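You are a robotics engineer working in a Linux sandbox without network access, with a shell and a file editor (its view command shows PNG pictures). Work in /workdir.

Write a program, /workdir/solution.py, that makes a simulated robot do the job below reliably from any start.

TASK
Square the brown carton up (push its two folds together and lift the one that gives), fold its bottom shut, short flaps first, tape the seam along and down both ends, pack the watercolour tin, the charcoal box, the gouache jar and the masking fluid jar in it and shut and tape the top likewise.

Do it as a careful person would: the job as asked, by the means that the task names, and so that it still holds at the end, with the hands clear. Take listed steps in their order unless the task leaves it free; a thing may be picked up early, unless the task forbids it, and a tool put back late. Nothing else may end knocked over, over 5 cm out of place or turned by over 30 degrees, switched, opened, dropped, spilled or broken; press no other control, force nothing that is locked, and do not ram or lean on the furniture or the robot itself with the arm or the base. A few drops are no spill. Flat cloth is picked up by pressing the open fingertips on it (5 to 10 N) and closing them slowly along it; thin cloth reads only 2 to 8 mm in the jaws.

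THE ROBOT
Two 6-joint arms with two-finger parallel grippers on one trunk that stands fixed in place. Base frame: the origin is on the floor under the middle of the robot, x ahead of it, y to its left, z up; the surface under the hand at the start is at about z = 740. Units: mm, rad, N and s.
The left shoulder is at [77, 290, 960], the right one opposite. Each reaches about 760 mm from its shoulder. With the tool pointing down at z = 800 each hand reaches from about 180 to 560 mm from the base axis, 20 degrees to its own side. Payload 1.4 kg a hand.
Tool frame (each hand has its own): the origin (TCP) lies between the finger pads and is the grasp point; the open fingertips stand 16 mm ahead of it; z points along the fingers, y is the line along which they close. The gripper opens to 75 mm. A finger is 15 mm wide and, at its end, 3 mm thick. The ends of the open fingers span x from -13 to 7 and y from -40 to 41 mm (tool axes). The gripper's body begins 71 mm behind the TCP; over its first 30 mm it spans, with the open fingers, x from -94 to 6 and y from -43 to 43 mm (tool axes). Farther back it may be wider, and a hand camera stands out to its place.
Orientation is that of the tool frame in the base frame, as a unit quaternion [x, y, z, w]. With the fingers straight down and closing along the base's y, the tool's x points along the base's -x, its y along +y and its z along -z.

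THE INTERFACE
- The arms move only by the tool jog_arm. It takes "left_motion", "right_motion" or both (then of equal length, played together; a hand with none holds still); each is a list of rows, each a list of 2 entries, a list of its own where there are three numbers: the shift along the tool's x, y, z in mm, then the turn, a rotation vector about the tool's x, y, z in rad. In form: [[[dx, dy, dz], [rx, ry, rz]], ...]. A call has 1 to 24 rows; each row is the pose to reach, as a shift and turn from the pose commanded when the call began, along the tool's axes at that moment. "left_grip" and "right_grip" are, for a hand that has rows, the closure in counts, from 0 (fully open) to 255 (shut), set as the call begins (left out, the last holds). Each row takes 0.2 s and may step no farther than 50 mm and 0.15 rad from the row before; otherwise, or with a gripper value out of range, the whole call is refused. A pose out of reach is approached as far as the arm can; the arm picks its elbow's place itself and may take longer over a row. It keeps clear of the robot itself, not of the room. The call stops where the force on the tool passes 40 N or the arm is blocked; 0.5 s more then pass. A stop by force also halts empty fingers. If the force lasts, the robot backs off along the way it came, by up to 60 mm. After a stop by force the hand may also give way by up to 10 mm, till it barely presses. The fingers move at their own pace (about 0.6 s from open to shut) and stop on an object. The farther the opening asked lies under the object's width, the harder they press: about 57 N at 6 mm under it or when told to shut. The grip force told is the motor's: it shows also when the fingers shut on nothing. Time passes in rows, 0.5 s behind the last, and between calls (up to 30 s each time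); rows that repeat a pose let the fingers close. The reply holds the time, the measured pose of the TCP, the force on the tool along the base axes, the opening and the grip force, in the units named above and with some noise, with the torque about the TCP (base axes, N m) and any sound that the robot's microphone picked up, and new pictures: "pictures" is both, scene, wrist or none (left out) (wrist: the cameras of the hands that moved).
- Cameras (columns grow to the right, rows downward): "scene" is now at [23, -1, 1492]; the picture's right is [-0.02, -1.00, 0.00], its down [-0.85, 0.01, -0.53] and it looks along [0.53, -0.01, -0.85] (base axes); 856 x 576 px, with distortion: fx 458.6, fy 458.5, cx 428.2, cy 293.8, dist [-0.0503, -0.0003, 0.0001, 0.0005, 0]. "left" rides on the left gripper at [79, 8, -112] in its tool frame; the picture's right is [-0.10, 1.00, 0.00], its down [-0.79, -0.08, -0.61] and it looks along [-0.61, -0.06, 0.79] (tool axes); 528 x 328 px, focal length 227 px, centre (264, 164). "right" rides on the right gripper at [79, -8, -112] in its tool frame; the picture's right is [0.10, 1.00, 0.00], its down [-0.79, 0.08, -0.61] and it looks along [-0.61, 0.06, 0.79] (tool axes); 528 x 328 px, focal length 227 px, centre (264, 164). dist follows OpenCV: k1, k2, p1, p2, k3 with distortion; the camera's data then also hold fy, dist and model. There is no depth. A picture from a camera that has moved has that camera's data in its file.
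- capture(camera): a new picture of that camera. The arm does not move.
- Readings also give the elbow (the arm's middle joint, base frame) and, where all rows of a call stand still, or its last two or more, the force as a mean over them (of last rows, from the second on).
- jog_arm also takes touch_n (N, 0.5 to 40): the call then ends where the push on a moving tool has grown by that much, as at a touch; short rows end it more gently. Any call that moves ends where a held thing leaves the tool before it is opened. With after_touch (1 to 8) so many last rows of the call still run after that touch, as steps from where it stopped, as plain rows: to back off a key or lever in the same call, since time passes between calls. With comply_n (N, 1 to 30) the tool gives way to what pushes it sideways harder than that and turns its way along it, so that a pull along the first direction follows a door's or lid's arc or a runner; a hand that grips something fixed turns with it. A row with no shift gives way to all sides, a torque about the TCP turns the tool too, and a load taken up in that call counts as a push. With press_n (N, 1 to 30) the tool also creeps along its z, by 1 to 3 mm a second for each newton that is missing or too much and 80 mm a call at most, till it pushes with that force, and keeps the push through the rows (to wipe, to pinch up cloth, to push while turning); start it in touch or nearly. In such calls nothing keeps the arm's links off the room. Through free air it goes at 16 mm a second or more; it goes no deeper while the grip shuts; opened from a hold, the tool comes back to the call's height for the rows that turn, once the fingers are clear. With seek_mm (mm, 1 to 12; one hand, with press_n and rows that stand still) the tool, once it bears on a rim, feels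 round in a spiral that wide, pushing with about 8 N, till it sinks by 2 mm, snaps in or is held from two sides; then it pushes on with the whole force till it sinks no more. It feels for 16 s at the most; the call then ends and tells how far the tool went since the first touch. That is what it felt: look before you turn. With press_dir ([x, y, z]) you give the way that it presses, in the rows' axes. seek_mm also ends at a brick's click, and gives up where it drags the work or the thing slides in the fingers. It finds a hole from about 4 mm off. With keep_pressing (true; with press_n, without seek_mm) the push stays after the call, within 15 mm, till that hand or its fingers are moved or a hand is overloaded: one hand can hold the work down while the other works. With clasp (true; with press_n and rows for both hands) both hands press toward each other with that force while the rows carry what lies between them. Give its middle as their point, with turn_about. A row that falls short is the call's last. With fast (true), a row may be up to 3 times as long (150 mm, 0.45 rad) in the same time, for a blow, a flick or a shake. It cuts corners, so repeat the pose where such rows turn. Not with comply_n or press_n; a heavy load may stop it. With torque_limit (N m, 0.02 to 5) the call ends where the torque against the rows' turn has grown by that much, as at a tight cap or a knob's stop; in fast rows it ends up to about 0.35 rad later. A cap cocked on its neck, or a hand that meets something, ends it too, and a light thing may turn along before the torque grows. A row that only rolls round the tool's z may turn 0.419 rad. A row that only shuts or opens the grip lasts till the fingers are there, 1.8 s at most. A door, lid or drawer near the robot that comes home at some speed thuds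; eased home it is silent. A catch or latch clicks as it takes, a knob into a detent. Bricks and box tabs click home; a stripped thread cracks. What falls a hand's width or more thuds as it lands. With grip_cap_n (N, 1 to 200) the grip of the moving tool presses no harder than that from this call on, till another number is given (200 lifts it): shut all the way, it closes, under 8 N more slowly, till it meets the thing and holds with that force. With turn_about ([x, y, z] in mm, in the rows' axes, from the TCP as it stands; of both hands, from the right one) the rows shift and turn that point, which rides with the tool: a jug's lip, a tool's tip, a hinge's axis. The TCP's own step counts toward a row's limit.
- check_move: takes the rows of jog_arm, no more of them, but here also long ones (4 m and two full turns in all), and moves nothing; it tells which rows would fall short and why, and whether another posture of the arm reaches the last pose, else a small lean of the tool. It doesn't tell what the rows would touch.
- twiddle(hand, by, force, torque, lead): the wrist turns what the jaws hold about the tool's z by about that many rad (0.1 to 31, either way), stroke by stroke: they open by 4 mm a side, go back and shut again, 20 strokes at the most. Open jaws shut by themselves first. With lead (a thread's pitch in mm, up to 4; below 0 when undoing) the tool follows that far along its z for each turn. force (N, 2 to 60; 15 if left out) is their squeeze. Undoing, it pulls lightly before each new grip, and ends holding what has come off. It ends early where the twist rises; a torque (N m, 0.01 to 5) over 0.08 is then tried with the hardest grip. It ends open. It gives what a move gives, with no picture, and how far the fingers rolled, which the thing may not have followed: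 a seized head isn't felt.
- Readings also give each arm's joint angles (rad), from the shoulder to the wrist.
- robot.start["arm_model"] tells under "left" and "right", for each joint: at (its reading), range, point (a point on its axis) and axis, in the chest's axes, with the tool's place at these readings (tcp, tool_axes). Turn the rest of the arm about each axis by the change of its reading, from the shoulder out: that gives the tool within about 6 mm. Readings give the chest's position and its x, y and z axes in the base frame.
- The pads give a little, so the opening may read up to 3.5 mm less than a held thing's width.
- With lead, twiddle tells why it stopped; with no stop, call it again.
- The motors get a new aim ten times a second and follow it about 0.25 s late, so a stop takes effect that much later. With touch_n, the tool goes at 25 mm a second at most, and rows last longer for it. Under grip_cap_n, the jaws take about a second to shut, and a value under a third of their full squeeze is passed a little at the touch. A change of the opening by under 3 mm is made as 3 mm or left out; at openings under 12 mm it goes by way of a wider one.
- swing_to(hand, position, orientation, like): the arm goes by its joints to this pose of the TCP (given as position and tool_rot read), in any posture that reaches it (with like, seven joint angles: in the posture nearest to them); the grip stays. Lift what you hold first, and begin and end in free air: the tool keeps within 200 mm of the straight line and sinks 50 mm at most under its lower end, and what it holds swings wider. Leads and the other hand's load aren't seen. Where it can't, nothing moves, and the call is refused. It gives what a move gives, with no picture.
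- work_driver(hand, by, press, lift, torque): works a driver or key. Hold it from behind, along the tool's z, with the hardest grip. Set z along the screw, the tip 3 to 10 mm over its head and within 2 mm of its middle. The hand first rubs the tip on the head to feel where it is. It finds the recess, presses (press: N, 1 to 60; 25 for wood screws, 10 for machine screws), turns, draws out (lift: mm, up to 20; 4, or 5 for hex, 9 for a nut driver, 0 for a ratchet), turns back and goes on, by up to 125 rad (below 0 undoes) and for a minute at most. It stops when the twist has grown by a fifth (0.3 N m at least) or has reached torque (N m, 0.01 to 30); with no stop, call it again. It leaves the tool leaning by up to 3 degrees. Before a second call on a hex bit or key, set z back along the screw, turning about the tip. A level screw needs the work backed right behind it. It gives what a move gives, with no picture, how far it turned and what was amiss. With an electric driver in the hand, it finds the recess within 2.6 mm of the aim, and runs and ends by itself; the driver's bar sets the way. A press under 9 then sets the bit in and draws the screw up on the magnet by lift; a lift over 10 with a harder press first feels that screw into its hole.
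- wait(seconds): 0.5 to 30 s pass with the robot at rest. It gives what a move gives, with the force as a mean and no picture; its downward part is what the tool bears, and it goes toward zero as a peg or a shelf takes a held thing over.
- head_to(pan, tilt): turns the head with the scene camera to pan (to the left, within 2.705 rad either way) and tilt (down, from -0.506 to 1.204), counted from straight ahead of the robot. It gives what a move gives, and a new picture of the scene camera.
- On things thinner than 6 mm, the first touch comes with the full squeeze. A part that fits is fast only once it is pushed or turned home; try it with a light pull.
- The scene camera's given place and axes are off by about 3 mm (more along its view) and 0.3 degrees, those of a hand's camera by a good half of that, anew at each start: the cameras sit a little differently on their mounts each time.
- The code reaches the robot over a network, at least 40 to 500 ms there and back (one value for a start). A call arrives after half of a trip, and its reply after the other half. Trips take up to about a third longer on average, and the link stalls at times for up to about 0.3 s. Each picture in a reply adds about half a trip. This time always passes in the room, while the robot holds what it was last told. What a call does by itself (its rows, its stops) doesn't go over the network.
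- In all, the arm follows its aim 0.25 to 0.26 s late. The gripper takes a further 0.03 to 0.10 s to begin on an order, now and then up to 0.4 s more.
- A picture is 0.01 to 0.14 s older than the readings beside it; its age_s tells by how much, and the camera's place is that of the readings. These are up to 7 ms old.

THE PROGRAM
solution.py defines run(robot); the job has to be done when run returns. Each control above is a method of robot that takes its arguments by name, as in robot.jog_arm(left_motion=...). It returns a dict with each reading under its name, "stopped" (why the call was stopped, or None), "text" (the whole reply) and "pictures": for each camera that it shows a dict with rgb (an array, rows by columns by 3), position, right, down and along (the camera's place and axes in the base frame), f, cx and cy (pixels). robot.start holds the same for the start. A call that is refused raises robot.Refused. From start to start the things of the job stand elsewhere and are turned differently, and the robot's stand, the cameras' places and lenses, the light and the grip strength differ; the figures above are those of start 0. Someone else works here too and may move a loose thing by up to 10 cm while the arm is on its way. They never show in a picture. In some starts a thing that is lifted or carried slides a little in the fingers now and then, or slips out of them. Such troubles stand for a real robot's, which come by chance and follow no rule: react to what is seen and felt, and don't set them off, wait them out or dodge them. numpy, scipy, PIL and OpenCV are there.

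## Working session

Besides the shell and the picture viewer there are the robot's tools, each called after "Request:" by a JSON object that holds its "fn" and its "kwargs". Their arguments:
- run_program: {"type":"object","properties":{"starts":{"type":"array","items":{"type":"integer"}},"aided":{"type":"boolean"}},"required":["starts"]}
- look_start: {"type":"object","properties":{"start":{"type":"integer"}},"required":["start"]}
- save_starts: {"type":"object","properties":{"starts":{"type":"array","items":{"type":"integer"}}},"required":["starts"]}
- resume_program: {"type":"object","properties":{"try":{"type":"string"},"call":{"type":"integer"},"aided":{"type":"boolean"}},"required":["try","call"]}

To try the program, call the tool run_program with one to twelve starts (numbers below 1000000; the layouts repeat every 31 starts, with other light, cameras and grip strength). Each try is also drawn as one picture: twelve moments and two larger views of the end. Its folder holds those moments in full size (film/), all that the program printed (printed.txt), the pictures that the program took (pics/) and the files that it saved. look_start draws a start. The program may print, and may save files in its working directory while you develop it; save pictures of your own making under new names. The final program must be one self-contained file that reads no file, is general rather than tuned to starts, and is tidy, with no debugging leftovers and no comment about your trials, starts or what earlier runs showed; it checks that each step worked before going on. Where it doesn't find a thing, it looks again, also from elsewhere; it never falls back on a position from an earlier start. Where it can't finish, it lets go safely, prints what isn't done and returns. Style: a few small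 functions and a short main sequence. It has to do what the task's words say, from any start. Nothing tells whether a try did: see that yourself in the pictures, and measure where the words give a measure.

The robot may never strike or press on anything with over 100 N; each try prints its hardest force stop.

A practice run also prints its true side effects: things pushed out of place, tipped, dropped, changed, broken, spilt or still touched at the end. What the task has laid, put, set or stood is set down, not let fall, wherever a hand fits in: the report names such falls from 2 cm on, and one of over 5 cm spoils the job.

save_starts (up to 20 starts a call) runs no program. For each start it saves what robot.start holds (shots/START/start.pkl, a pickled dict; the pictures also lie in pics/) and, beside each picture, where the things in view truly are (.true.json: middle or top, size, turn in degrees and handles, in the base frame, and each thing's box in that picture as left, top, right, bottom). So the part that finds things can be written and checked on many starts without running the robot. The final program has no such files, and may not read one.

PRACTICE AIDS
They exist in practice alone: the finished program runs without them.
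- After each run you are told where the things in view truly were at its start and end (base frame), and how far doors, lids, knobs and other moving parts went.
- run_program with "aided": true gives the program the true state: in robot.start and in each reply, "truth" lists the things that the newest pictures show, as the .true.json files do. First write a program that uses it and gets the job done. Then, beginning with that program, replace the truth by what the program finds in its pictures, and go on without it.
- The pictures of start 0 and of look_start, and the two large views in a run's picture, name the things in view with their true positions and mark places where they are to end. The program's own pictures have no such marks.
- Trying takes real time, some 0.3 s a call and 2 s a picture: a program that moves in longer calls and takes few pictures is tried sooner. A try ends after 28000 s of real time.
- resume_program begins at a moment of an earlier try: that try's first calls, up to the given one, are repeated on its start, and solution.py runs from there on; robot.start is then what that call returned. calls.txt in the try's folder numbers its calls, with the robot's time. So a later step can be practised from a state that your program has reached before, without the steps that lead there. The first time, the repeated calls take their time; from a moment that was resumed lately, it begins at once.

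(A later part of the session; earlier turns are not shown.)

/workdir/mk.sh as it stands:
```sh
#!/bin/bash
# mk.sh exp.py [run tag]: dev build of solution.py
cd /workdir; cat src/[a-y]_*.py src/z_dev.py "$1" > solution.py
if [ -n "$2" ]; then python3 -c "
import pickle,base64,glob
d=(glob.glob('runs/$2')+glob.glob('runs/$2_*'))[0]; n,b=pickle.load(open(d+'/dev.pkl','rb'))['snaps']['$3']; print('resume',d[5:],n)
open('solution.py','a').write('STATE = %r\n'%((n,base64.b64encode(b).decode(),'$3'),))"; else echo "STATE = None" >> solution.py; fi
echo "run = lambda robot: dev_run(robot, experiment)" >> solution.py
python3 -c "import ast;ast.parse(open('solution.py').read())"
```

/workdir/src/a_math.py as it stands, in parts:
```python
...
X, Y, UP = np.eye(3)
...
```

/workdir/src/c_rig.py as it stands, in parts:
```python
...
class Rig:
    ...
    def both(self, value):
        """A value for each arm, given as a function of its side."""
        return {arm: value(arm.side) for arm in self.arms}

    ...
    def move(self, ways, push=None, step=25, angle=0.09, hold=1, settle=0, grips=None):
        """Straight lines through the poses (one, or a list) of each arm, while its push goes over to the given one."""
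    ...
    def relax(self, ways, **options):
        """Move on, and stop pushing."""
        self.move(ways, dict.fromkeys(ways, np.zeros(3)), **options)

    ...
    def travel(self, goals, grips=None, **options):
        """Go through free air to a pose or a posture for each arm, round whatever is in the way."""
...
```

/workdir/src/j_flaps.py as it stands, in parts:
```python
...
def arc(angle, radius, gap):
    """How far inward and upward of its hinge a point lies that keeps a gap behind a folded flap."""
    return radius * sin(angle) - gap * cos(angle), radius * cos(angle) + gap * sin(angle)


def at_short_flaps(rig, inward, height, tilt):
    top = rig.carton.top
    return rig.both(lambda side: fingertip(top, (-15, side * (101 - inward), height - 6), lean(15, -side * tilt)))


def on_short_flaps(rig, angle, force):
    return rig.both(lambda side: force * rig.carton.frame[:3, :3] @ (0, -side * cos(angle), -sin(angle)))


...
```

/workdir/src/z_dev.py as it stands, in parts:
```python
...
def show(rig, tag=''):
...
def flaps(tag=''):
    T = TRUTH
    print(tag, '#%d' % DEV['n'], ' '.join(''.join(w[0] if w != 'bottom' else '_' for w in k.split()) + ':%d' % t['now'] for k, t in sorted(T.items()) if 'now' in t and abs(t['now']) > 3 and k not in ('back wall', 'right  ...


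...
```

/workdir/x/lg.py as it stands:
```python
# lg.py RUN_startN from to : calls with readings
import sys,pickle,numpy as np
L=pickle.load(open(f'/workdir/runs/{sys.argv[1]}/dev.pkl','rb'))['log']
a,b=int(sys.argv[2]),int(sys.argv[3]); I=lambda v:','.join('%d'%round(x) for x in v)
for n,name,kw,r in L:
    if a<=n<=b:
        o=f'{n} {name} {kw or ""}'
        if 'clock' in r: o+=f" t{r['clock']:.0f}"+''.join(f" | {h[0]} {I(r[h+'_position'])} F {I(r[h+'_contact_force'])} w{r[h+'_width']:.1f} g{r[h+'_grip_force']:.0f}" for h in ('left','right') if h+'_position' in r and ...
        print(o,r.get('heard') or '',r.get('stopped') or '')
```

Request:
{"fn": "run_program", "kwargs": {"starts": [1,5,12,19,0,8], "aided": true}}

```text
start 1: the program ran to its end; ended at 294 s after 169 calls; force stops 0; side effects: none; picture: runs/071_start1/film.png
truly, at the start (base frame, mm): brown carton middle [402.0, -53.0, 742.0], turned -97.0 degrees; watercolour tin middle [436.0, 133.0, 751.0], turned 90.0 degrees; brown carton inside top [358.0, -48.0, 813.0], turned -97.0 degrees; charcoal box middle [624.0, 222.0, 753.0], turned 26.0 degrees; gouache jar middle [421.0, 218.0, 761.0], turned 131.0 degrees; masking fluid jar middle [577.0, 105.0, 761.0], turned -72.0 degrees; brown carton back bottom flap middle [300.0, -182.0, 751.0], turned to 0.0 degrees (shut 90.0, open 0.0); brown carton front bottom flap middle [317.0, -43.0, 742.0], turned to 0.0 degrees (shut 90.0, open 0.0); brown carton left bottom flap middle [324.0, -14.0, 748.0], turned to 0.0 degrees (shut 90.0, open 0.0); brown carton back wall middle [386.0, -192.0, 751.0], turned to 178.0 degrees (shut 90.0, open 0.0); brown carton left wall middle [406.0, -23.0, 748.0], turned to 2.0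 degrees (shut 90.0, open 0.0); brown carton left top flap middle [488.0, -33.0, 748.0], turned to 0.0 degrees (shut 90.0, open 0.0); brown carton back top flap middle [472.0, -202.0, 751.0], turned to 0.0 degrees (shut 90.0, open 0.0); brown carton front top flap middle [488.0, -63.0, 742.0], turned to 0.0 degrees (shut 90.0, open 0.0)
truly, at the end (base frame, mm): brown carton middle [392.0, -71.0, 861.0], turned -119.0 degrees; watercolour tin middle [329.0, 172.0, 751.0], turned 0.0 degrees; gouache jar middle [421.0, 218.0, 761.0], turned 131.0 degrees; brown carton front bottom flap middle [392.0, -71.0, 948.0], turned to 1.1 degrees (shut 90.0, open 0.0); brown carton right bottom flap middle [422.0, -166.0, 910.0], turned to 87.0 degrees (shut 90.0, open 0.0); brown carton front top flap middle [391.0, -71.0, 775.0], turned to -0.5 degrees (shut 90.0, open 0.0); brown carton right wall middle [403.0, -197.0, 861.0], turned to 88.2 degrees (shut 90.0, open 0.0); frame side middle [372.0, -704.0, 827.0], turned -90.0 degrees; brown carton back bottom flap middle [499.0, -136.0, 943.0], turned to 31.1 degrees (shut 90.0, open 0.0); frame side middle [372.0, -771.0, 827.0], turned 90.0 degrees; brown carton right top flap middle [403.0, -197.0, 779.0], turned to -0.0 degrees (shut 90.0, open 0.0); wooden holder middle [372.0, -737.0, 753.0], turned -90.0 degrees; glazing sheet middle [525.0, -730.0, 808.0], turned -90.0 degrees; red tape gun middle [504.0, -489.0, 769.0], turned 9.0 degrees; small picture middle [585.0, -730.0, 808.0], turned -90.0 degrees; slotted stand middle [557.0, -730.0, 754.0], turned -90.0 degrees
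truly, parts that move: brown carton back bottom flap turns from 90 (shut) to 0 (open) degrees: 0 at the start, 0 to 33.7 on the way, 31.1 at the end; brown carton front bottom flap turns from 90 (shut) to 0 (open) degrees: 0 at the start, 0 to 16.1 on the way, 1.1 at the end; brown carton left bottom flap turns from 90 (shut) to 0 (open) degrees: 0 at the start, 0 to 145.6 on the way, 83.5 at the end; brown carton back wall turns from 90 (shut) to 0 (open) degrees: 178 at the start, 45 to 178 on the way, 91.8 at the end; brown carton left wall turns from 90 (shut) to 0 (open) degrees: 2 at the start, 2 to 135 on the way, 88.2 at the end; brown carton left top flap turns from 90 (shut) to 0 (open) degrees: 0 at the start, 0 to 0.6 on the way, 0.6 at the end; brown carton back top flap turns from 90 (shut) to 0 (open) degrees: 0 at the start, 0 to 1.4 on the way, 1.3 at the end; brown carton front top flap turns from 90 (shut) to 0 (open) degrees: 0 at the start, -1.8 to 1.2 on the way, -0.5 at the end
ERR Trouble("the long flaps don't stay folded") ['experiment:1737', 'job:1732', 'fold_long_flaps:1368'] cpu 16

start 5: the program ran to its end; ended at 783 s after 535 calls; force stops 0; side effects: kit carton back top is still touched; kit carton front top is still touched; picture: runs/071_start5/film.png
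truly, at the start (base frame, mm): brown carton middle [383.0, -264.0, 742.0], turned -80.0 degrees; watercolour tin middle [323.0, 24.0, 751.0], turned 91.0 degrees; brown carton inside top [339.0, -271.0, 813.0], turned -80.0 degrees; charcoal box middle [575.0, 43.0, 753.0], turned -178.0 degrees; gouache jar middle [368.0, -81.0, 761.0], turned -96.0 degrees; masking fluid jar middle [270.0, -90.0, 761.0], turned 74.0 degrees; brown carton front bottom flap middle [298.0, -278.0, 742.0], turned to 0.0 degrees (shut 90.0, open 0.0); brown carton left bottom flap middle [297.0, -248.0, 748.0], turned to 0.0 degrees (shut 90.0, open 0.0); brown carton back bottom flap middle [322.0, -416.0, 751.0], turned to 0.0 degrees (shut 90.0, open 0.0); brown carton left wall middle [378.0, -234.0, 748.0], turned to 2.0 degrees (shut 90.0, open 0.0); brown carton back wall middle [407.0, -402.0, 751.0], turned to 178.0 degrees (shut 90.0, open 0.0); brown carton left top flap middle [459.0, -220.0, 748.0], turned to 0.0 degrees (shut 90.0, open 0.0); brown carton front top flap middle [468.0, -249.0, 742.0], turned to 0.0 degrees (shut 90.0, open 0.0); brown carton back top flap middle [492.0, -387.0, 751.0], turned to 0.0 degrees (shut 90.0, open 0.0); red tape gun middle [445.0, -637.0, 769.0], turned 3.0 degrees; carton leaflet middle [712.0, -334.0, 873.0], turned -95.0 degrees
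truly, at the end (base frame, mm): brown carton middle [484.0, -126.0, 792.0], turned -94.0 degrees; brown carton back top flap middle [347.0, -118.0, 878.0], turned to 11.5 degrees (shut 90.0, open 0.0); brown carton front top flap middle [475.0, -125.0, 878.0], turned to 13.9 degrees (shut 90.0, open 0.0); brown carton back wall middle [340.0, -117.0, 792.0], turned to 90.7 degrees (shut 90.0, open 0.0); brown carton left top flap middle [417.0, -55.0, 844.0], turned to 82.2 degrees (shut 90.0, open 0.0); brown carton right top flap middle [407.0, -188.0, 846.0], turned to 78.4 degrees (shut 90.0, open 0.0); brown carton left wall middle [419.0, -20.0, 792.0], turned to 89.3 degrees (shut 90.0, open 0.0); brown carton right wall middle [405.0, -223.0, 792.0], turned to 89.3 degrees (shut 90.0, open 0.0); carton leaflet middle [712.0, -334.0, 873.0], turned -95.0 degrees; red tape gun middle [440.0, -506.0, 769.0], turned 51.0 degrees
truly, parts that move: brown carton front bottom flap turns from 90 (shut) to 0 (open) degrees: 0 at the start, 0 to 90.3 on the way, 90 at the end; brown carton left bottom flap turns from 90 (shut) to 0 (open) degrees: 0 at the start, 0 to 146 on the way, 89.7 at the end; brown carton back bottom flap turns from 90 (shut) to 0 (open) degrees: 0 at the start, 0 to 90.3 on the way, 90 at the end; brown carton left wall turns from 90 (shut) to 0 (open) degrees: 2 at the start, 2 to 135 on the way, 89.3 at the end; brown carton back wall turns from 90 (shut) to 0 (open) degrees: 178 at the start, 45 to 178 on the way, 90.7 at the end; brown carton left top flap turns from 90 (shut) to 0 (open) degrees: 0 at the start, -115.3 to 145.7 on the way, 82.2 at the end; brown carton front top flap turns from 90 (shut) to 0 (open) degrees: 0 at the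 start, -0.5 to 17.4 on the way, 13.9 at the end; brown carton back top flap turns from 90 (shut) to 0 (open) degrees: 0 at the start, -1.4 to 11.6 on the way, 11.5 at the end
ERR Trouble('a move ended early: stopped in row 3 (right hand): the arm was blocked; the commanded pose is now the measured one') ['experiment:1737', 'job:1732', 'fold_long_flaps:1362', 'move:401', 's cpu 37

start 12: the program ran to its end; ended at 536 s after 366 calls; force stops 0; side effects: none; picture: runs/071_start12/film.png
truly, at the start (base frame, mm): brown carton middle [411.0, -171.0, 742.0], turned -92.0 degrees; watercolour tin middle [381.0, 26.0, 751.0], turned -131.0 degrees; brown carton inside top [367.0, -170.0, 813.0], turned -92.0 degrees; charcoal box middle [267.0, 147.0, 753.0], turned 56.0 degrees; gouache jar middle [531.0, 53.0, 761.0], turned -160.0 degrees; masking fluid jar middle [541.0, 134.0, 761.0], turned -109.0 degrees; brown carton left bottom flap middle [330.0, -138.0, 748.0], turned to 0.0 degrees (shut 90.0, open 0.0); brown carton front bottom flap middle [325.0, -168.0, 742.0], turned to 0.0 degrees (shut 90.0, open 0.0); brown carton left wall middle [412.0, -141.0, 748.0], turned to 2.0 degrees (shut 90.0, open 0.0); brown carton back bottom flap middle [321.0, -308.0, 751.0], turned to 0.0 degrees (shut 90.0, open 0.0); brown carton back wall middle [407.0, -311.0, 751.0], turned to 178.0 degrees (shut 90.0, open 0.0); brown carton left top flap middle [494.0, -143.0, 748.0], turned to 0.0 degrees (shut 90.0, open 0.0); brown carton front top flap middle [498.0, -173.0, 742.0], turned to 0.0 degrees (shut 90.0, open 0.0); brown carton back top flap middle [493.0, -313.0, 751.0], turned to 0.0 degrees (shut 90.0, open 0.0)
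truly, at the end (base frame, mm): brown carton middle [432.0, -248.0, 792.0], turned -162.0 degrees; brown carton inside top [410.0, -180.0, 748.0], turned -162.0 degrees; charcoal box middle [267.0, 147.0, 753.0], turned 56.0 degrees; gouache jar middle [458.0, 153.0, 761.0], turned -137.0 degrees; masking fluid jar middle [541.0, 134.0, 761.0], turned -109.0 degrees; brown carton back top flap middle [387.0, -111.0, 879.0], turned to -1.5 degrees (shut 90.0, open 0.0); brown carton right bottom flap middle [347.0, -200.0, 746.0], turned to 89.7 degrees (shut 90.0, open 0.0); brown carton right wall middle [313.0, -211.0, 792.0], turned to 89.6 degrees (shut 90.0, open 0.0); brown carton left bottom flap middle [473.0, -160.0, 746.0], turned to 89.7 degrees (shut 90.0, open 0.0); brown carton right top flap middle [285.0, -220.0, 860.0], turned to -55.1 degrees (shut 90.0, open 0.0); brown carton left top flap middle [535.0, -139.0, 859.0], turned to -57.0 degrees (shut 90.0, open 0.0); brown carton front bottom flap middle [421.0, -214.0, 742.0], turned to 90.1 degrees (shut 90.0, open 0.0); brown carton front top flap middle [432.0, -248.0, 879.0], turned to 0.5 degrees (shut 90.0, open 0.0)
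truly, parts that move: brown carton left bottom flap turns from 90 (shut) to 0 (open) degrees: 0 at the start, 0 to 146.1 on the way, 89.7 at the end; brown carton front bottom flap turns from 90 (shut) to 0 (open) degrees: 0 at the start, 0 to 90.3 on the way, 90.1 at the end; brown carton left wall turns from 90 (shut) to 0 (open) degrees: 2 at the start, 2 to 135 on the way, 89.6 at the end; brown carton back bottom flap turns from 90 (shut) to 0 (open) degrees: 0 at the start, 0 to 90.3 on the way, 89.9 at the end; brown carton back wall turns from 90 (shut) to 0 (open) degrees: 178 at the start, 45 to 178 on the way, 90.4 at the end; brown carton left top flap turns from 90 (shut) to 0 (open) degrees: 0 at the start, -112.9 to 0.2 on the way, -57 at the end; brown carton front top flap turns from 90 (shut) to 0 (open) degrees: 0 at the start, 0 to 12.2 on the way, 0.5 at the end; brown carton back top flap turns from 90 (shut) to 0 (open) degrees: 0 at the start, -1.5 to 1.3 on the way, -1.5 at the end
ERR Trouble('a move ended early: right hand out of reach, approached as far as the arm can') ['experiment:1737', 'job:1732', 'pack:1527', 'pick:991', 'move:401', 'send:388'] cpu 23

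start 19: the program ran to its end; ended at 585 s after 351 calls; force stops 0; side effects: none; picture: runs/071_start19/film.png
truly, at the start (base frame, mm): watercolour tin middle [357.0, 89.0, 751.0], turned 148.0 degrees; brown carton inside top [434.0, -102.0, 813.0], turned -86.0 degrees; charcoal box middle [297.0, 224.0, 753.0], turned -111.0 degrees; gouache jar middle [463.0, 161.0, 761.0], turned -18.0 degrees; masking fluid jar middle [540.0, 230.0, 761.0], turned 96.0 degrees; brown carton front bottom flap middle [392.0, -105.0, 742.0], turned to 0.0 degrees (shut 90.0, open 0.0); brown carton left bottom flap middle [394.0, -75.0, 748.0], turned to 0.0 degrees (shut 90.0, open 0.0); brown carton back bottom flap middle [403.0, -244.0, 751.0], turned to 0.0 degrees (shut 90.0, open 0.0); brown carton left wall middle [476.0, -68.0, 748.0], turned to 2.0 degrees (shut 90.0, open 0.0); brown carton back wall middle [489.0, -238.0, 751.0], turned to 178.0 degrees (shut 90.0, open 0.0); brown carton left top flap middle [558.0, -62.0, 748.0], turned to 0.0 degrees (shut 90.0, open 0.0); brown carton front top flap middle [564.0, -92.0, 742.0], turned to 0.0 degrees (shut 90.0, open 0.0); brown carton back top flap middle [575.0, -231.0, 751.0], turned to 0.0 degrees (shut 90.0, open 0.0); red tape gun middle [408.0, -454.0, 769.0], turned 0.0 degrees; carton leaflet middle [738.0, -195.0, 873.0], turned -80.0 degrees
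truly, at the end (base frame, mm): brown carton middle [435.0, -37.0, 870.0], turned -92.0 degrees; watercolour tin middle [242.0, 122.0, 751.0], turned 171.0 degrees; brown carton inside top [406.0, -36.0, 791.0], turned -92.0 degrees; charcoal box middle [297.0, 224.0, 753.0], turned -111.0 degrees; frame side middle [322.0, -704.0, 827.0], turned -90.0 degrees; frame side middle [322.0, -771.0, 827.0], turned 90.0 degrees; wooden holder middle [322.0, -737.0, 753.0], turned -90.0 degrees; glazing sheet middle [475.0, -730.0, 808.0], turned -90.0 degrees; red tape gun middle [446.0, -445.0, 769.0], turned 50.0 degrees; small picture middle [535.0, -730.0, 808.0], turned -90.0 degrees; slotted stand middle [507.0, -730.0, 754.0], turned -90.0 degrees
truly, parts that move: brown carton front bottom flap turns from 90 (shut) to 0 (open) degrees: 0 at the start, -30.9 to 42.7 on the way, 1.1 at the end; brown carton left bottom flap turns from 90 (shut) to 0 (open) degrees: 0 at the start, 0 to 145.8 on the way, 85.2 at the end; brown carton back bottom flap turns from 90 (shut) to 0 (open) degrees: 0 at the start, 0 to 91.7 on the way, 52.2 at the end; brown carton left wall turns from 90 (shut) to 0 (open) degrees: 2 at the start, 2 to 135 on the way, 87.7 at the end; brown carton back wall turns from 90 (shut) to 0 (open) degrees: 178 at the start, 45 to 178 on the way, 92.3 at the end; brown carton left top flap turns from 90 (shut) to 0 (open) degrees: 0 at the start, 0 to 1.3 on the way, 1.2 at the end; brown carton front top flap turns from 90 (shut) to 0 (open) degrees: 0 at the start, -3.2 to 3.2 on the way, -0.2 at the end; brown carton back top flap turns from 90 (shut) to 0 (open) degrees: 0 at the start, -1.6 to 12.4 on the way, 8.2 at the end
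ERR Trouble("the carton can't be found") ['experiment:1737', 'job:1732', 'tip_over:1244', 'find:798'] cpu 27

start 0: the program ran to its end; ended at 578 s after 388 calls; force stops 0; side effects: kit carton front bottom is still touched; picture: runs/071_start0/film.png
truly, at the start (base frame, mm): watercolour tin middle [321.0, 81.0, 751.0], turned -179.0 degrees; brown carton inside top [519.0, -84.0, 813.0], turned -174.0 degrees; charcoal box middle [435.0, 134.0, 753.0], turned 112.0 degrees; gouache jar middle [561.0, 47.0, 761.0], turned -111.0 degrees; masking fluid jar middle [572.0, 207.0, 761.0], turned 158.0 degrees; brown carton right wall middle [354.0, -147.0, 744.0], turned to 2.0 degrees (shut 90.0, open 0.0); brown carton right bottom flap middle [346.0, -65.0, 744.0], turned to -0.0 degrees (shut 90.0, open 0.0); brown carton back wall middle [384.0, -144.0, 751.0], turned to 178.0 degrees (shut 90.0, open 0.0); brown carton back bottom flap middle [375.0, -58.0, 751.0], turned to 0.0 degrees (shut 90.0, open 0.0); brown carton right top flap middle [363.0, -229.0, 744.0], turned to -0.0 degrees (shut 90.0, open 0.0); brown carton back top flap middle [394.0, -229.0, 751.0], turned to 0.0 degrees (shut 90.0, open 0.0); brown carton front bottom flap middle [514.0, -43.0, 742.0], turned to 0.0 degrees (shut 90.0, open 0.0); brown carton left wall middle [553.0, -125.0, 748.0], turned to 2.0 degrees (shut 90.0, open 0.0); brown carton left bottom flap middle [544.0, -43.0, 748.0], turned to 0.0 degrees (shut 90.0, open 0.0); brown carton front top flap middle [533.0, -214.0, 742.0], turned to 0.0 degrees (shut 90.0, open 0.0); brown carton left top flap middle [562.0, -207.0, 748.0], turned to 0.0 degrees (shut 90.0, open 0.0)
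truly, at the end (base frame, mm): brown carton middle [420.0, -158.0, 861.0], turned -62.0 degrees; watercolour tin middle [306.0, 151.0, 751.0], turned -179.0 degrees; brown carton inside top [484.0, -124.0, 905.0], turned -62.0 degrees; gouache jar middle [577.0, 70.0, 761.0], turned -111.0 degrees; brown carton right bottom flap middle [518.0, -184.0, 908.0], turned to 90.0 degrees (shut 90.0, open 0.0); brown carton left wall middle [437.0, -37.0, 861.0], turned to 87.3 degrees (shut 90.0, open 0.0); brown carton right wall middle [533.0, -217.0, 861.0], turned to 87.3 degrees (shut 90.0, open 0.0); brown carton front bottom flap middle [452.0, -141.0, 912.0], turned to 90.3 degrees (shut 90.0, open 0.0); brown carton back bottom flap middle [519.0, -113.0, 911.0], turned to 90.3 degrees (shut 90.0, open 0.0); brown carton left bottom flap middle [453.0, -69.0, 908.0], turned to 90.0 degrees (shut 90.0, open 0.0); brown carton left top flap middle [437.0, -38.0, 778.0], turned to 1.1 degrees (shut 90.0, open 0.0); brown carton back wall middle [550.0, -96.0, 860.0], turned to 92.7 degrees (shut 90.0, open 0.0); brown carton right top flap middle [532.0, -218.0, 778.0], turned to -1.5 degrees (shut 90.0, open 0.0); brown carton front top flap middle [418.0, -158.0, 775.0], turned to -1.5 degrees (shut 90.0, open 0.0); carton leaflet middle [766.0, -200.0, 873.0], turned -90.0 degrees; red tape gun middle [437.0, -509.0, 769.0], turned 51.0 degrees
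truly, parts that move: brown carton right wall turns from 90 (shut) to 0 (open) degrees: 2 at the start, 2 to 135 on the way, 87.3 at the end; brown carton right bottom flap turns from 90 (shut) to 0 (open) degrees: -0 at the start, -0.1 to 145.9 on the way, 90 at the end; brown carton back wall turns from 90 (shut) to 0 (open) degrees: 178 at the start, 45 to 178 on the way, 92.7 at the end; brown carton back bottom flap turns from 90 (shut) to 0 (open) degrees: 0 at the start, 0 to 90.4 on the way, 90.3 at the end; brown carton right top flap turns from 90 (shut) to 0 (open) degrees: -0 at the start, -1.5 to -0 on the way, -1.5 at the end; brown carton back top flap turns from 90 (shut) to 0 (open) degrees: 0 at the start, -0.7 to 5.9 on the way, 5.9 at the end; brown carton front bottom flap turns from 90 (shut) to 0 (open) degrees: 0 at the start, 0 to 90.7 on the way, 90.3 at the end; brown carton left wall turns from 90 (shut) to 0 (open) degrees: 2 at the start, 2 to 135 on the way, 87.3 at the end
ERR Trouble('a move ended early: stopped in row 4 (left hand): the arm was blocked; the commanded pose is now the measured one') ['experiment:1737', 'job:1732', 'tip_over:1240', 'carry:1224', 'relax:4 cpu 30

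start 8: the program ran to its end; ended at 156 s after 70 calls; force stops 0; side effects: none; picture: runs/071_start8/film.png
truly, at the start (base frame, mm): watercolour tin middle [426.0, -52.0, 751.0], turned -84.0 degrees; brown carton inside top [552.0, -171.0, 813.0], turned -152.0 degrees; charcoal box middle [491.0, 69.0, 753.0], turned -146.0 degrees; gouache jar middle [673.0, -51.0, 761.0], turned -110.0 degrees; masking fluid jar middle [639.0, 26.0, 761.0], turned 14.0 degrees; brown carton back bottom flap middle [409.0, -200.0, 751.0], turned to 0.0 degrees (shut 90.0, open 0.0); brown carton back wall middle [450.0, -276.0, 751.0], turned to 178.0 degrees (shut 90.0, open 0.0); brown carton back top flap middle [490.0, -352.0, 751.0], turned to 0.0 degrees (shut 90.0, open 0.0); brown carton front bottom flap middle [533.0, -134.0, 742.0], turned to 0.0 degrees (shut 90.0, open 0.0); brown carton left bottom flap middle [561.0, -123.0, 748.0], turned to 0.0 degrees (shut 90.0, open 0.0); brown carton left wall middle [600.0, -196.0, 748.0], turned to 2.0 degrees (shut 90.0, open 0.0); brown carton left top flap middle [639.0, -269.0, 748.0], turned to 0.0 degrees (shut 90.0, open 0.0)
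truly, at the end (base frame, mm): brown carton middle [573.0, -210.0, 742.0], turned -152.0 degrees; brown carton inside top [552.0, -171.0, 813.0], turned -152.0 degrees; gouache jar middle [597.0, 105.0, 761.0], turned -110.0 degrees; masking fluid jar middle [639.0, 26.0, 761.0], turned 14.0 degrees; brown carton right top flap middle [462.0, -363.0, 744.0], turned to -0.0 degrees (shut 90.0, open 0.0); red tape gun middle [535.0, -634.0, 769.0], turned 8.0 degrees; frame side middle [472.0, -854.0, 827.0], turned -90.0 degrees; brown carton back top flap middle [490.0, -352.0, 751.0], turned to 0.0 degrees (shut 90.0, open 0.0)
truly, parts that move: brown carton back bottom flap turns from 90 (shut) to 0 (open) degrees: 0 at the start, 0 to 0 on the way, 0 at the end; brown carton back wall turns from 90 (shut) to 0 (open) degrees: 178 at the start, 178 to 178 on the way, 178 at the end; brown carton back top flap turns from 90 (shut) to 0 (open) degrees: 0 at the start, 0 to 0 on the way, 0 at the end; brown carton front bottom flap turns from 90 (shut) to 0 (open) degrees: 0 at the start, 0 to 0 on the way, 0 at the end; brown carton left bottom flap turns from 90 (shut) to 0 (open) degrees: 0 at the start, 0 to 0 on the way, 0 at the end; brown carton left wall turns from 90 (shut) to 0 (open) degrees: 2 at the start, 2 to 2 on the way, 2 at the end; brown carton left top flap turns from 90 (shut) to 0 (open) degrees: 0 at the start, 0 to 0 on the way, 0 at the end; brown carton right bottom flap turns from 90 (shut) to 0 (open) degrees: -0 at the start, -0 to -0 on the way, -0 at the end
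ERR Trouble('no hand can move the watercolour tin') ['experiment:1737', 'job:1732', 'square_up:1169', 'place_flat:1123', 'clear:1040', 'attempt:1564', 'move_thing:1023', 'approach:806', 'choose:1017', cpu 18
```

```bash
cd /workdir; sed -n '/STEP 3/,$p' runs/071_start5/log.txt | cut -c1-170 | grep -v "carry 0"
```

```text
STEP 3 fold_short_flaps
  shorts 0 #147 l_f:145 lw:89 r_f:146 [408.0, -122.0, 906.0] -93.0 tilt 90
  shorts 0 #147 | l p 391,-47,875 off -2,7,-5 deg 2,1,0 F 1,-11,7 w 0 | r p 380,-200,873 off -5,-7,-7 deg -2,2,0 F 1,9,9 w 0
  carton [ 406.2 -125.9   -2.5   88.6   94.9   89.7    0.     0. ] standing 
  true #152 l_f:82 lw:88 r_f:81 [410.0, -122.0, 906.0] -92.0 tilt 90
SNAP 4 152 t=223
STEP 4 fold_long_flaps
  longs 0 #161 b_f:3 f_f:3 l_f:82 lw:88 r_f:81 [402.0, -121.0, 906.0] -93.0 tilt 90
  longs 0 #161 | l p 325,-113,979 off -2,-3,2 deg -1,0,0 F -3,2,-1 w 0 | r p 483,-144,979 off 3,-1,1 deg 1,-1,0 F 3,-1,2 w 0
  longs 8 #163 b_f:12 f_f:10 l_f:82 lw:88 r_f:81 [404.0, -122.0, 906.0] -94.0 tilt 90
  longs 8 #163 | l p 335,-112,978 off 0,-3,1 deg 0,0,0 F -7,2,0 w 0 | r p 470,-142,977 off -1,1,0 deg 1,0,0 F 6,-2,2 w 0
  longs 18 #165 b_f:22 f_f:15 l_f:82 lw:89 r_f:82 [408.0, -123.0, 906.0] -97.0 tilt 90
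  longs 18 #165 | l p 343,-111,977 off -1,-2,1 deg 0,0,0 F -8,1,2 w 0 | r p 459,-142,975 off -3,2,-1 deg 1,0,0 F 8,-1,2 w 0
  longs 30 #167 b_f:23 f_f:23 l_f:82 lw:89 r_f:82 [407.0, -124.0, 906.0] -98.0 tilt 90
  longs 30 #167 | l p 352,-112,975 off -4,-3,2 deg 0,1,0 F -9,2,3 w 0 | r p 455,-142,975 off 4,1,3 deg 0,-2,0 F 8,0,4 w 0
  longs 42 #169 b_f:25 f_f:25 l_f:82 lw:89 r_f:82 [409.0, -125.0, 906.0] -98.0 tilt 90
  longs 42 #169 | l p 355,-112,973 off -11,-4,6 deg -1,1,-1 F -9,3,7 w 0 | r p 453,-145,974 off 13,0,7 deg 0,-4,0 F 10,1,5 w 0
  longs 55 #171 b_f:68 f_f:71 ftf:5 l_f:88 lw:88 r_f:88 [403.0, -125.0, 906.0] -99.0 tilt 90
  longs 55 #171 | l p 392,-95,949 off 16,12,-9 deg 2,-1,3 F -3,2,5 w 0 | r p 420,-147,949 off -11,-2,-10 deg -1,2,0 F 4,0,4 w 0
  longs 68 #173 b_f:71 f_f:64 ftf:5 l_f:88 lw:88 r_f:89 [402.0, -125.0, 906.0] -99.0 tilt 90
  longs 68 #173 | l p 400,-92,946 off 17,15,-1 deg 2,-2,4 F -2,4,9 w 0 | r p 414,-148,943 off -10,-2,-5 deg -1,2,0 F 3,-2,6 w 0
  longs 80 #175 b_f:78 f_f:67 ftf:7 l_f:89 lw:91 r_f:88 [396.0, -132.0, 906.0] -99.0 tilt 90
  longs 80 #175 | l p 395,-111,941 off 8,-5,5 deg -2,-2,0 F 1,0,7 w 0 | r p 412,-149,936 off -7,-3,-1 deg -1,1,-1 F 1,0,3 w 0
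  longs 90 #177 b_f:90 f_f:79 ftf:14 l_f:90 lw:90 r_f:90 [386.0, -130.0, 905.0] -99.0 tilt 89
  longs 90 #177 | l p 389,-110,925 off -1,-4,-2 deg -1,0,-1 F 3,0,8 w 0 | r p 421,-149,924 off 3,-2,-3 deg -1,-1,-1 F 0,0,6 w 0
  longs 92 #179 b_f:90 f_f:79 ftf:14 l_f:90 lw:90 r_f:90 [386.0, -130.0, 905.0] -99.0 tilt 89
  longs 92 #179 | l p 389,-110,925 off -1,-5,0 deg -1,0,-1 F 2,1,10 w 0 | r p 422,-148,925 off 4,0,-1 deg 0,-1,-1 F 0,-1,6 w 0
  carton [ 375.2 -122.2   -6.5   89.    94.9   89.7   48.9   47.4] standing 
  true #184 b_f:48 f_f:41 l_f:86 lw:89 r_f:87 [381.0, -120.0, 906.0] -97.0 tilt 90
SNAP 5 184 t=259
STEP 5 tape_seam
  gun 0 #227 b_f:47 f_f:41 l_f:86 lw:89 r_f:87 [414.0, -125.0, 906.0] -32.0 tilt 90
  gun 0 #227 | l p 222,588,1003 off 1,2,-3 deg 0,0,0 F 1,2,0 w 75 | r p 415,-563,800 off 1,-1,-3 deg 0,0,0 F 0,0,-4 w 22
  roll #243 -114,-45,10 -> 1,-120,-47 
  roll #244 -114,-45,10 -> 2,-115,-47 ['rip']
  roll #245 -114,-16,10 -> 1,-116,-23 ['rip']
  roll #246 -114,-8,10 -> 1,-118,-13 
  roll #247 -114,-4,10 -> 1,-119,-8 
  roll #248 -114,0,10 -> 0,-118,-7 
  roll #249 -114,4,10 -> 0,-119,-4 
  roll #250 -114,8,10 -> 0,-119,-2 
  roll #251 -114,12,10 -> 1,-118,5 
  roll #252 -114,16,10 -> 1,-111,12 
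  roll #253 -114,20,10 -> -2,-105,16 
  roll #254 -104,13,5 -> 1,-99,17 
  roll #255 -101,12,5 -> -1,-98,14 ['rip']
  roll #256 -15,12,-10 -> 0,-11,14 ['rip', 'rip', 'rip']
  roll #262 50,12,-30 -> 2,53,14 ['rip', 'rip', 'rip', 'rip']
  roll #263 90,12,-56 -> 2,88,12 ['rip', 'rip']
  roll #264 94,12,-56 -> 2,91,13 
  roll #265 98,12,-56 -> 1,95,13 
  roll #266 102,12,-56 -> 1,100,13 
  roll #267 106,12,-56 -> 3,114,3 
  roll #268 106,-1,-56 -> -1,114,-14 
  roll #269 114,-5,-56 -> -5,116,-18 
  roll #270 114,-5,-56 -> -6,113,-16 
  roll #271 114,-48,-56 -> -7,113,-57 ['rip']
  roll #272 114,-8,-56 -> -4,112,-13 
  roll #273 135,-20,-56 -> -4,135,-28 
  parted 0 #275 b_f:90 f_f:90 l_f:90 lw:89 r_f:90 [414.0, -124.0, 906.0] -33.0 tilt 90
  parted 0 #275 | l p 423,-63,925 off -2,-3,-1 deg -1,1,-1 F 0,2,15 w 0 | r p 532,-198,1173 off 4,-4,-10 deg -1,1,-1 F -3,1,-7 w 22
  heard ['snap']
  carton [ 411.2 -121.7   57.4   88.7   90.    90.    86.3   83. ] standing 
  true #286 b_f:90 f_f:90 l_f:90 lw:89 r_f:90 [415.0, -119.0, 906.0] -33.0 tilt 90
SNAP 6 286 t=431
STEP 6 swivel 0
  carton [ 405.8 -127.    -0.3   88.7   90.    90.    86.3   83. ] standing 
  true #304 b_f:90 f_f:90 l_f:89 lw:89 r_f:89 [411.0, -124.0, 906.0] -91.0 tilt 90
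SNAP 7 304 t=455
STEP 7 tip_over
  carton [ 403.3 -123.1   -0.4   91.4    0.     0.     0.     0. ]  sealed
  true #323 b_f:90 f_f:90 l_f:89 lw:89 r_f:89 [451.0, -121.0, 878.0] -90.0 tilt 180
SNAP 8 323 t=477
STEP 8 tip_over
  carton [ 403.2 -124.6   -0.6   90.2    0.     0.     0.     0. ] standing sealed
  true #342 b_f:90 f_f:90 l_f:89 lw:89 r_f:89 [451.0, -121.0, 878.0] -90.0 tilt 90
SNAP 9 342 t=499
STEP 9 open_short_flaps
  open 0 #355 b_f:90 f_f:90 l_f:89 ltf:-115 lw:89 r_f:89 rtf:-108 [451.0, -121.0, 878.0] -90.0 tilt 90
  open 0 #355 | l p 384,25,838 off -3,-6,0 deg -2,1,-1 F 1,0,4 w 0 | r p 383,-277,839 off 1,4,0 deg 1,0,0 F 0,-1,4 w 0
  carton [ 403.9 -124.7   -1.3   90.3  -59.5  -56.1    0.     0. ] standing sealed
  true #359 b_f:90 f_f:90 l_f:89 ltf:-58 lw:89 r_f:89 rtf:-55 [451.0, -121.0, 878.0] -90.0 tilt 90
SNAP 10 359 t=519
STEP 10 lead_by_flap
  carton [ 402.5 -186.7  -71.8   90.3  -59.5  -56.1    0.     0. ] standing sealed
  true #371 b_f:89 f_f:90 l_f:89 ltf:-58 lw:89 r_f:89 rtf:-55 [408.0, -184.0, 748.0] -161.0 tilt 90
SNAP 11 371 t=540
STEP 11 pack watercolour tin
  mouth 0 #403 | l p 221,585,1005 off 0,-1,0 deg 0,0,0 F 1,0,-1 w 75 | r p 396,-187,870 off 1,1,0 deg 0,0,0 F 2,0,-1 w 50
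  slot 0 #405 b_f:89 f_f:90 l_f:89 ltf:-58 lw:89 r_f:89 rtf:-55 [408.0, -183.0, 748.0] -161.0 tilt 90
  slot 0 #405 | l p 221,585,1005 off 0,-1,0 deg 0,0,0 F 2,0,-1 w 75 | r p 402,-215,776 off -1,-1,2 deg 0,0,0 F 0,0,0 w 50
  packed True #409 | l p 221,586,1006 off 0,0,0 deg 0,0,0 F 0,1,-1 w 75 | r p 396,-189,947 off 2,-2,1 deg 0,0,0 F 0,-2,-1 w 61
  carton [ 403.5 -188.6  -71.2   90.3  -59.5  -56.1    0.     0. ] standing sealed
  true #409 b_f:89 f_f:90 l_f:89 ltf:-58 lw:89 r_f:89 rtf:-55 [408.0, -182.0, 748.0] -161.0 tilt 90
SNAP 12 409 t=605
STEP 12 pack charcoal box
  mouth 0 #440 | l p 221,586,1008 off 0,0,2 deg 0,0,0 F -1,0,0 w 75 | r p 399,-188,870 off 2,0,2 deg 0,0,0 F -3,-1,-1 w 34
  slot 0 #442 b_f:89 f_f:90 l_f:89 ltf:-58 lw:89 r_f:89 rtf:-55 [408.0, -182.0, 748.0] -161.0 tilt 90
  slot 0 #442 | l p 221,586,1008 off 0,0,3 deg 0,0,0 F -1,0,-2 w 75 | r p 389,-164,775 off 1,-2,2 deg 0,0,0 F -1,-1,3 w 34
  packed True #446 | l p 221,586,1008 off 0,0,3 deg 0,0,0 F 1,0,0 w 75 | r p 397,-188,944 off 0,-1,0 deg 0,0,0 F 0,-1,-1 w 47
  carton [ 402.6 -185.8  -71.2   90.3  -59.5  -56.1    0.     0. ] standing sealed
  true #446 b_f:89 f_f:90 l_f:89 ltf:-58 lw:89 r_f:89 rtf:-55 [408.0, -182.0, 748.0] -161.0 tilt 90
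SNAP 13 446 t=661
STEP 13 pack gouache jar
  mouth 0 #459 | l p 221,586,1009 off 0,0,4 deg 1,0,0 F 0,0,0 w 75 | r p 338,-204,879 off 1,1,2 deg 0,0,0 F 0,2,-1 w 43
  slot 0 #461 b_f:89 f_f:90 l_f:89 ltf:-58 lw:89 r_f:89 rtf:-55 [408.0, -182.0, 748.0] -161.0 tilt 90
  slot 0 #461 | l p 221,587,1010 off 0,1,5 deg 1,0,0 F 0,0,-1 w 75 | r p 345,-231,782 off -2,-1,0 deg 0,0,0 F 0,1,-1 w 43
  packed True #465 | l p 221,587,1010 off 0,1,5 deg 1,0,0 F 0,0,0 w 75 | r p 338,-206,953 off 1,-2,1 deg 0,0,0 F 0,0,-1 w 56
  carton [ 403.4 -186.9  -70.1   90.3  -59.5  -56.1    0.     0. ] standing sealed
  true #465 b_f:89 f_f:90 l_f:89 ltf:-58 lw:89 r_f:89 rtf:-55 [408.0, -182.0, 748.0] -161.0 tilt 90
SNAP 14 465 t=688
STEP 14 pack masking fluid jar
  mouth 0 #478 | l p 221,587,1011 off 0,1,5 deg 1,0,0 F -2,0,-1 w 75 | r p 344,-216,878 off 2,0,1 deg 0,0,0 F 0,1,-1 w 39
  slot 0 #480 b_f:89 f_f:90 l_f:89 ltf:-58 lw:89 r_f:89 rtf:-56 [408.0, -182.0, 748.0] -161.0 tilt 90
  slot 0 #480 | l p 221,587,1011 off 0,1,5 deg 1,0,0 F 0,1,0 w 75 | r p 327,-188,779 off -5,2,-1 deg 1,2,0 F 0,0,1 w 39
  packed False #484 | l p 221,587,1011 off 0,1,6 deg 1,0,0 F 0,0,0 w 75 | r p 344,-216,952 off 3,0,0 deg 0,0,0 F 1,0,0 w 52
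  carton [ 403.5 -186.8  -70.1   90.3  -59.5  -56.1    0.     0. ] standing sealed
  true #484 b_f:90 f_f:90 l_f:89 ltf:-58 lw:89 r_f:89 rtf:-55 [408.0, -182.0, 748.0] -161.0 tilt 90
SNAP 15 484 t=713
STEP 15 lead_by_flap
  carton [ 406.6 -118.8    0.5   90.3  -59.5  -56.1    0.     0. ] standing sealed
  true #494 b_f:90 f_f:90 l_f:89 ltf:-58 lw:89 r_f:89 rtf:-55 [411.0, -116.0, 748.0] -90.0 tilt 90
SNAP 16 494 t=729
STEP 16 fold_short_flaps
  shorts 0 #510 b_f:90 f_f:90 l_f:89 ltf:145 lw:89 r_f:89 rtf:138 [411.0, -116.0, 748.0] -90.0 tilt 90
  shorts 0 #510 | l p 386,-43,805 off -2,7,-7 deg 2,0,0 F 0,-7,8 w 0 | r p 380,-190,809 off -8,-1,-3 deg 0,2,0 F 0,7,14 w 0
  carton [ 406.1 -118.2    0.2   90.4   92.3   91.2    0.     0. ] standing sealed
  true #515 b_f:90 f_f:90 l_f:89 ltf:82 lw:89 r_f:89 rtf:77 [411.0, -116.0, 748.0] -90.0 tilt 90
SNAP 17 515 t=759
STEP 17 fold_long_flaps
  longs 0 #524 b_f:90 f_f:90 ftf:3 l_f:89 ltf:82 lw:89 r_f:89 rtf:77 [411.0, -116.0, 748.0] -90.0 tilt 90
  longs 0 #524 | l p 331,-110,920 off 4,-4,11 deg -1,-1,0 F -3,2,0 w 0 | r p 485,-132,913 off 5,0,4 deg 0,-1,0 F 4,0,1 w 0
  longs 8 #526 b_f:90 btf:7 f_f:90 ftf:12 l_f:89 ltf:82 lw:89 r_f:89 rtf:77 [411.0, -116.0, 748.0] -90.0 tilt 90
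  longs 8 #526 | l p 338,-105,912 off 4,0,2 deg 0,0,1 F -4,1,2 w 0 | r p 473,-131,912 off 0,1,2 deg 1,0,0 F 6,0,2 w 0
  longs 18 #528 b_f:90 btf:10 f_f:90 ftf:16 l_f:89 ltf:82 lw:89 r_f:89 rtf:77 [411.0, -116.0, 748.0] -90.0 tilt 90
  longs 18 #528 | l p 338,-103,902 off -6,2,-6 deg 1,2,-1 F -6,1,2 w 0 | r p 463,-132,910 off 1,1,2 deg 0,0,0 F 8,0,2 w 0
  longs 30 #530 b_f:90 btf:11 f_f:90 ftf:16 l_f:89 ltf:82 lw:89 r_f:89 rtf:77 [411.0, -116.0, 748.0] -90.0 tilt 90
  longs 30 #530 | l p 338,-104,896 off -17,-1,-9 deg 1,3,-2 F -10,2,4 w 0 | r p 461,-133,909 off 10,1,5 deg 0,-3,0 F 10,1,4 w 0
  longs 42 #532 b_f:90 btf:11 f_f:90 ftf:17 l_f:89 ltf:82 lw:89 r_f:89 rtf:77 [411.0, -116.0, 748.0] -90.0 tilt 90
  longs 42 #532 | l p 341,-105,893 off -25,-3,-6 deg 1,5,-3 F -14,4,7 w 0 | r p 461,-135,909 off 19,0,10 deg 0,-5,0 F 13,1,6 w 0
ERR Trouble('a move ended early: stopped in row 3 (right hand): the arm was blocked; the commanded pose is now the measured one') ['experiment:1737', 'job:1732', 'fold_lo
```

View /workdir/runs/071_start5/film.png

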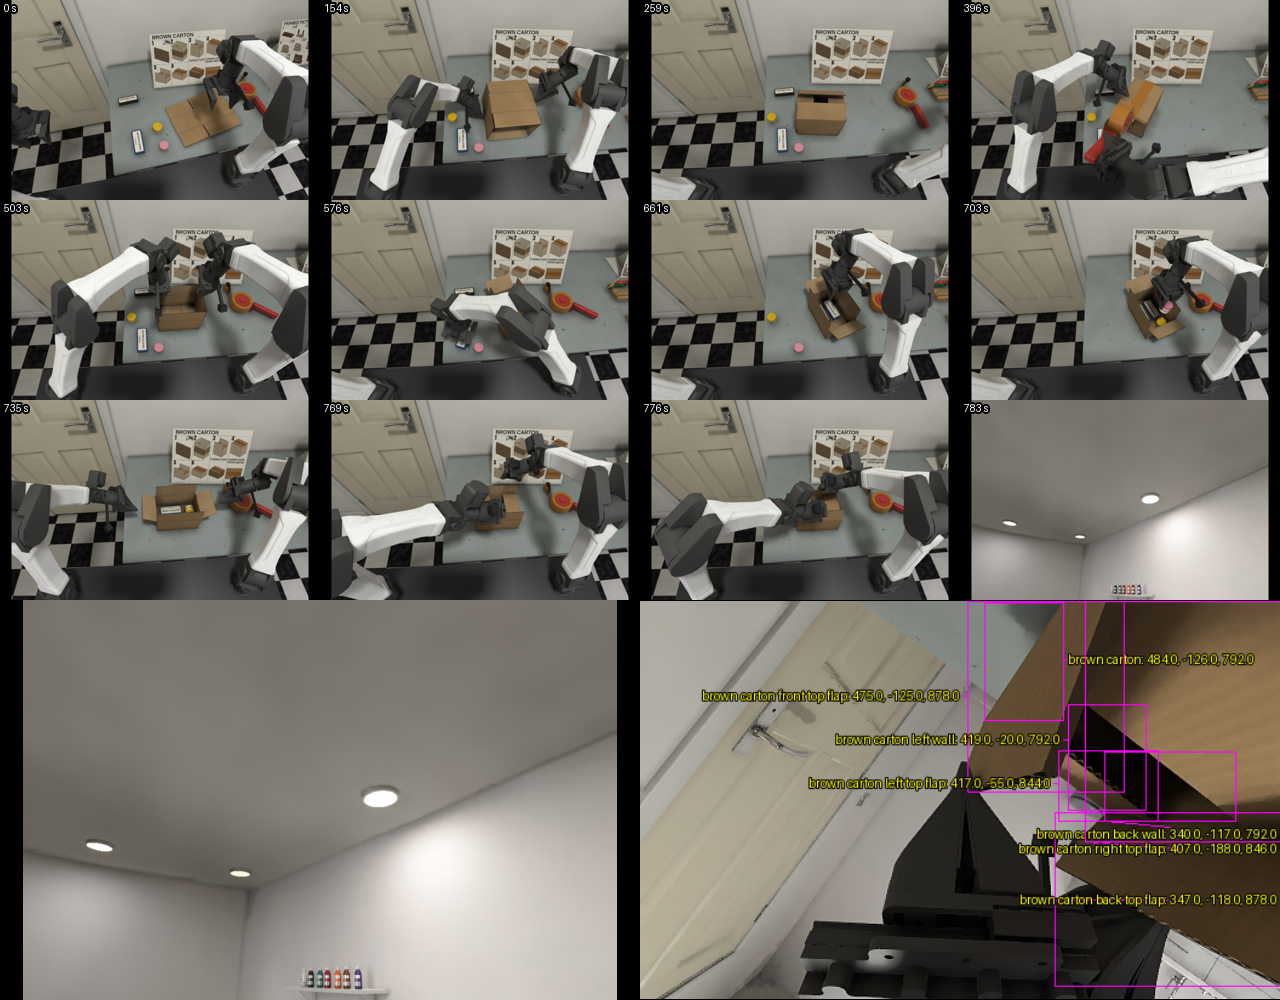

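```bash
cd /workdir; python3 x/lg.py 070_start1 130 162 | grep -v capture| cut -c1-150; for s in 1 12 19 0; do echo == $s; grep -A3 "shorts 0" runs/071_start$s/log.txt | grep -v carton| cut -c1-150| head -3; done
```

```text
130 jog_arm  t224 | l 396,-22,911 F -1,1,2 w0.0 g42 | r 396,-138,915 F 0,-1,2 w0.0 g42  
131 jog_arm  t226 | l 396,-18,891 F 0,-1,3 w0.0 g42 | r 396,-144,895 F 0,2,3 w0.0 g42  
132 jog_arm  t227 | l 396,-10,880 F 2,-4,4 w0.0 g42 | r 397,-155,880 F -1,2,4 w0.0 g43  
134 jog_arm  t230 | l 402,-24,918 F 0,0,0 w0.0 g42 | r 401,-139,918 F 0,1,-1 w0.0 g42  
135 jog_arm  t233 | l 399,-22,947 F 0,0,-1 w0.0 g43 | r 399,-139,951 F 0,-1,-1 w0.0 g42  
137 wait {'seconds': 6} t240 | l 399,-23,949 F 0,-1,-2 w0.0 g42 | r 400,-139,952 F 0,0,-1 w0.0 g42  
139 jog_arm  t242 | l 395,-22,910 F 1,0,2 w0.0 g42 | r 396,-138,911 F 0,0,2 w0.0 g42  
140 jog_arm  t243 | l 395,-17,891 F 0,-1,2 w0.0 g42 | r 395,-144,892 F -1,1,3 w0.0 g42  
141 jog_arm  t245 | l 396,-9,879 F 2,-4,2 w0.0 g43 | r 396,-154,880 F -1,2,4 w0.0 g42  
142 wait {'seconds': 8} t254 | l 396,-9,879 F 2,-4,2 w0.0 g43 | r 396,-153,880 F -1,2,5 w0.0 g42  
144 jog_arm  t255 | l 402,-26,918 F 1,0,-1 w0.0 g42 | r 403,-136,917 F 1,0,0 w0.0 g42  
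145 jog_arm  t257 | l 399,-23,949 F 0,-1,-1 w0.0 g42 | r 400,-139,951 F 1,-1,-1 w0.0 g42  
147 wait {'seconds': 6} t264 | l 399,-23,950 F 0,0,-1 w0.0 g42 | r 399,-139,952 F 0,0,-1 w0.0 g42  
149 jog_arm  t266 | l 395,-20,908 F 0,0,2 w0.0 g42 | r 393,-138,911 F 0,-1,2 w0.0 g43  
150 jog_arm  t268 | l 392,-16,885 F -1,0,2 w0.0 g42 | r 393,-144,892 F 0,1,2 w0.0 g42  
151 jog_arm  t269 | l 392,-3,877 F 1,-8,7 w0.0 g42 | r 395,-155,880 F 0,7,14 w0.0 g42  
153 jog_arm  t271 | l 402,-22,917 F 0,0,0 w0.0 g42 | r 404,-141,918 F 0,0,0 w0.0 g42  
154 jog_arm  t273 | l 400,-21,948 F 0,0,-2 w0.0 g42 | r 401,-141,950 F 0,-1,-1 w0.0 g43  
156 wait {'seconds': 6} t280 | l 399,-21,949 F 1,1,-1 w0.0 g42 | r 401,-141,951 F 0,0,-1 w0.0 g41  
158 jog_arm  t282 | l 396,-20,909 F 1,1,3 w0.0 g43 | r 393,-137,909 F 0,0,2 w0.0 g42  
159 jog_arm  t283 | l 395,-16,890 F 0,-1,2 w0.0 g42 | r 394,-144,890 F -1,1,1 w0.0 g42  
160 jog_arm  t285 | l 396,-3,877 F 2,-9,7 w0.0 g42 | r 393,-155,880 F 1,8,16 w0.0 g42  
161 wait {'seconds': 8} t294 | l 397,-3,877 F 1,-10,7 w0.0 g42 | r 394,-155,880 F 0,8,13 w0.0 g42  
== 1
  shorts 0 #122 l_f:145 lw:89 r_f:146 [408.0, -78.0, 906.0] -90.0 tilt 90
  shorts 0 #122 | l p 392,-3,876 off -1,6,-4 deg 1,1,1 F 1,-8,11 w 0 | r p 392,-155,875 off -1,-6,-5 deg -1,1,-1 F 1,7,10 w 0
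  true #127 l_f:83 lw:87 r_f:83 [409.0, -76.0, 906.0] -91.0 tilt 90
== 12
  shorts 0 #136 l_f:145 lw:87 r_f:145 [433.0, -125.0, 906.0] -91.0 tilt 90
  shorts 0 #136 | l p 414,-51,877 off 1,5,-3 deg 1,0,0 F 3,-11,6 w 0 | r p 411,-204,874 off -3,-8,-6 deg -2,1,-1 F 0,7,8 w 0
  true #141 l_f:81 lw:87 r_f:80 [435.0, -127.0, 906.0] -91.0 tilt 90
== 19
  shorts 0 #136 l_f:145 lw:89 r_f:146 [407.0, -40.0, 906.0] -94.0 tilt 90
  shorts 0 #136 | l p 395,35,877 off -1,6,-3 deg 1,0,1 F 0,-8,11 w 0 | r p 384,-118,875 off -4,-8,-5 deg -2,1,0 F 1,8,9 w 0
  true #141 l_f:83 lw:88 r_f:83 [410.0, -38.0, 906.0] -92.0 tilt 90
== 0
  shorts 0 #173 l_f:144 lw:88 r_f:145 [408.0, -100.0, 906.0] -92.0 tilt 90
  shorts 0 #173 | l p 396,-31,878 off 1,2,-2 deg 0,0,0 F 0,-9,11 w 0 | r p 388,-179,875 off -2,-7,-4 deg -2,1,-1 F 0,7,9 w 0
  true #178 l_f:81 lw:87 r_f:81 [410.0, -95.0, 906.0] -92.0 tilt 90
```

```bash
cd /workdir; cat > x/f1.py <<'EOF'
def experiment(rig):
    L, R = rig.left, rig.right
    def look(tag):
        rig.look(); flaps(tag); show(rig, '     ')
    def go(arm, angle, force=3.5, tilt=18, **kw):
        rig.move({arm: at_short_flaps(rig, *arc(angle, 56, np.interp(angle, (90, 140), (5, 0))), tilt)[arm]}, {arm: on_short_flaps(rig, angle, force)[arm]}, step=12, **kw)
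    def free(arm):
        rig.relax({arm: at_short_flaps(rig, 45, -10, 18)[arm]}, step=15, hold=0)
        rig.move({arm: at_short_flaps(rig, 45, 25, 18)[arm]}, step=15)
    rig.travel(at_short_flaps(rig, 45, 60, 22), rig.both(lambda s: 0))
    rig.move(at_short_flaps(rig, 45, 25, 18), settle=1)
    for a in (100, 120, 140): go(L, a, hold=0)
    for k in range(5):
        for a in (100, 120, 140): go(R, a, hold=0)
        free(R)
        look(f'cycle {k}')
    free(L); look('left after long hold')
    for arm in (L,):
        for a, t in ((100, 18), (120, 18), (140, 12), (160, 0)): go(arm, a, tilt=t, hold=1)
        look('deep'); go(arm, 130, 0, 12); free(arm); look('rest')
    for f in (8, 14):
        for a in (100, 120, 140): go(R, a, hold=0)
        rig.move({R: R.goal}, {R: -f * UP}, hold=3); look(f'down {f}'); free(R); look('rest')
EOF
./mk.sh x/f1.py 069_start1 4
```

```text
resume 069_start1 125
```

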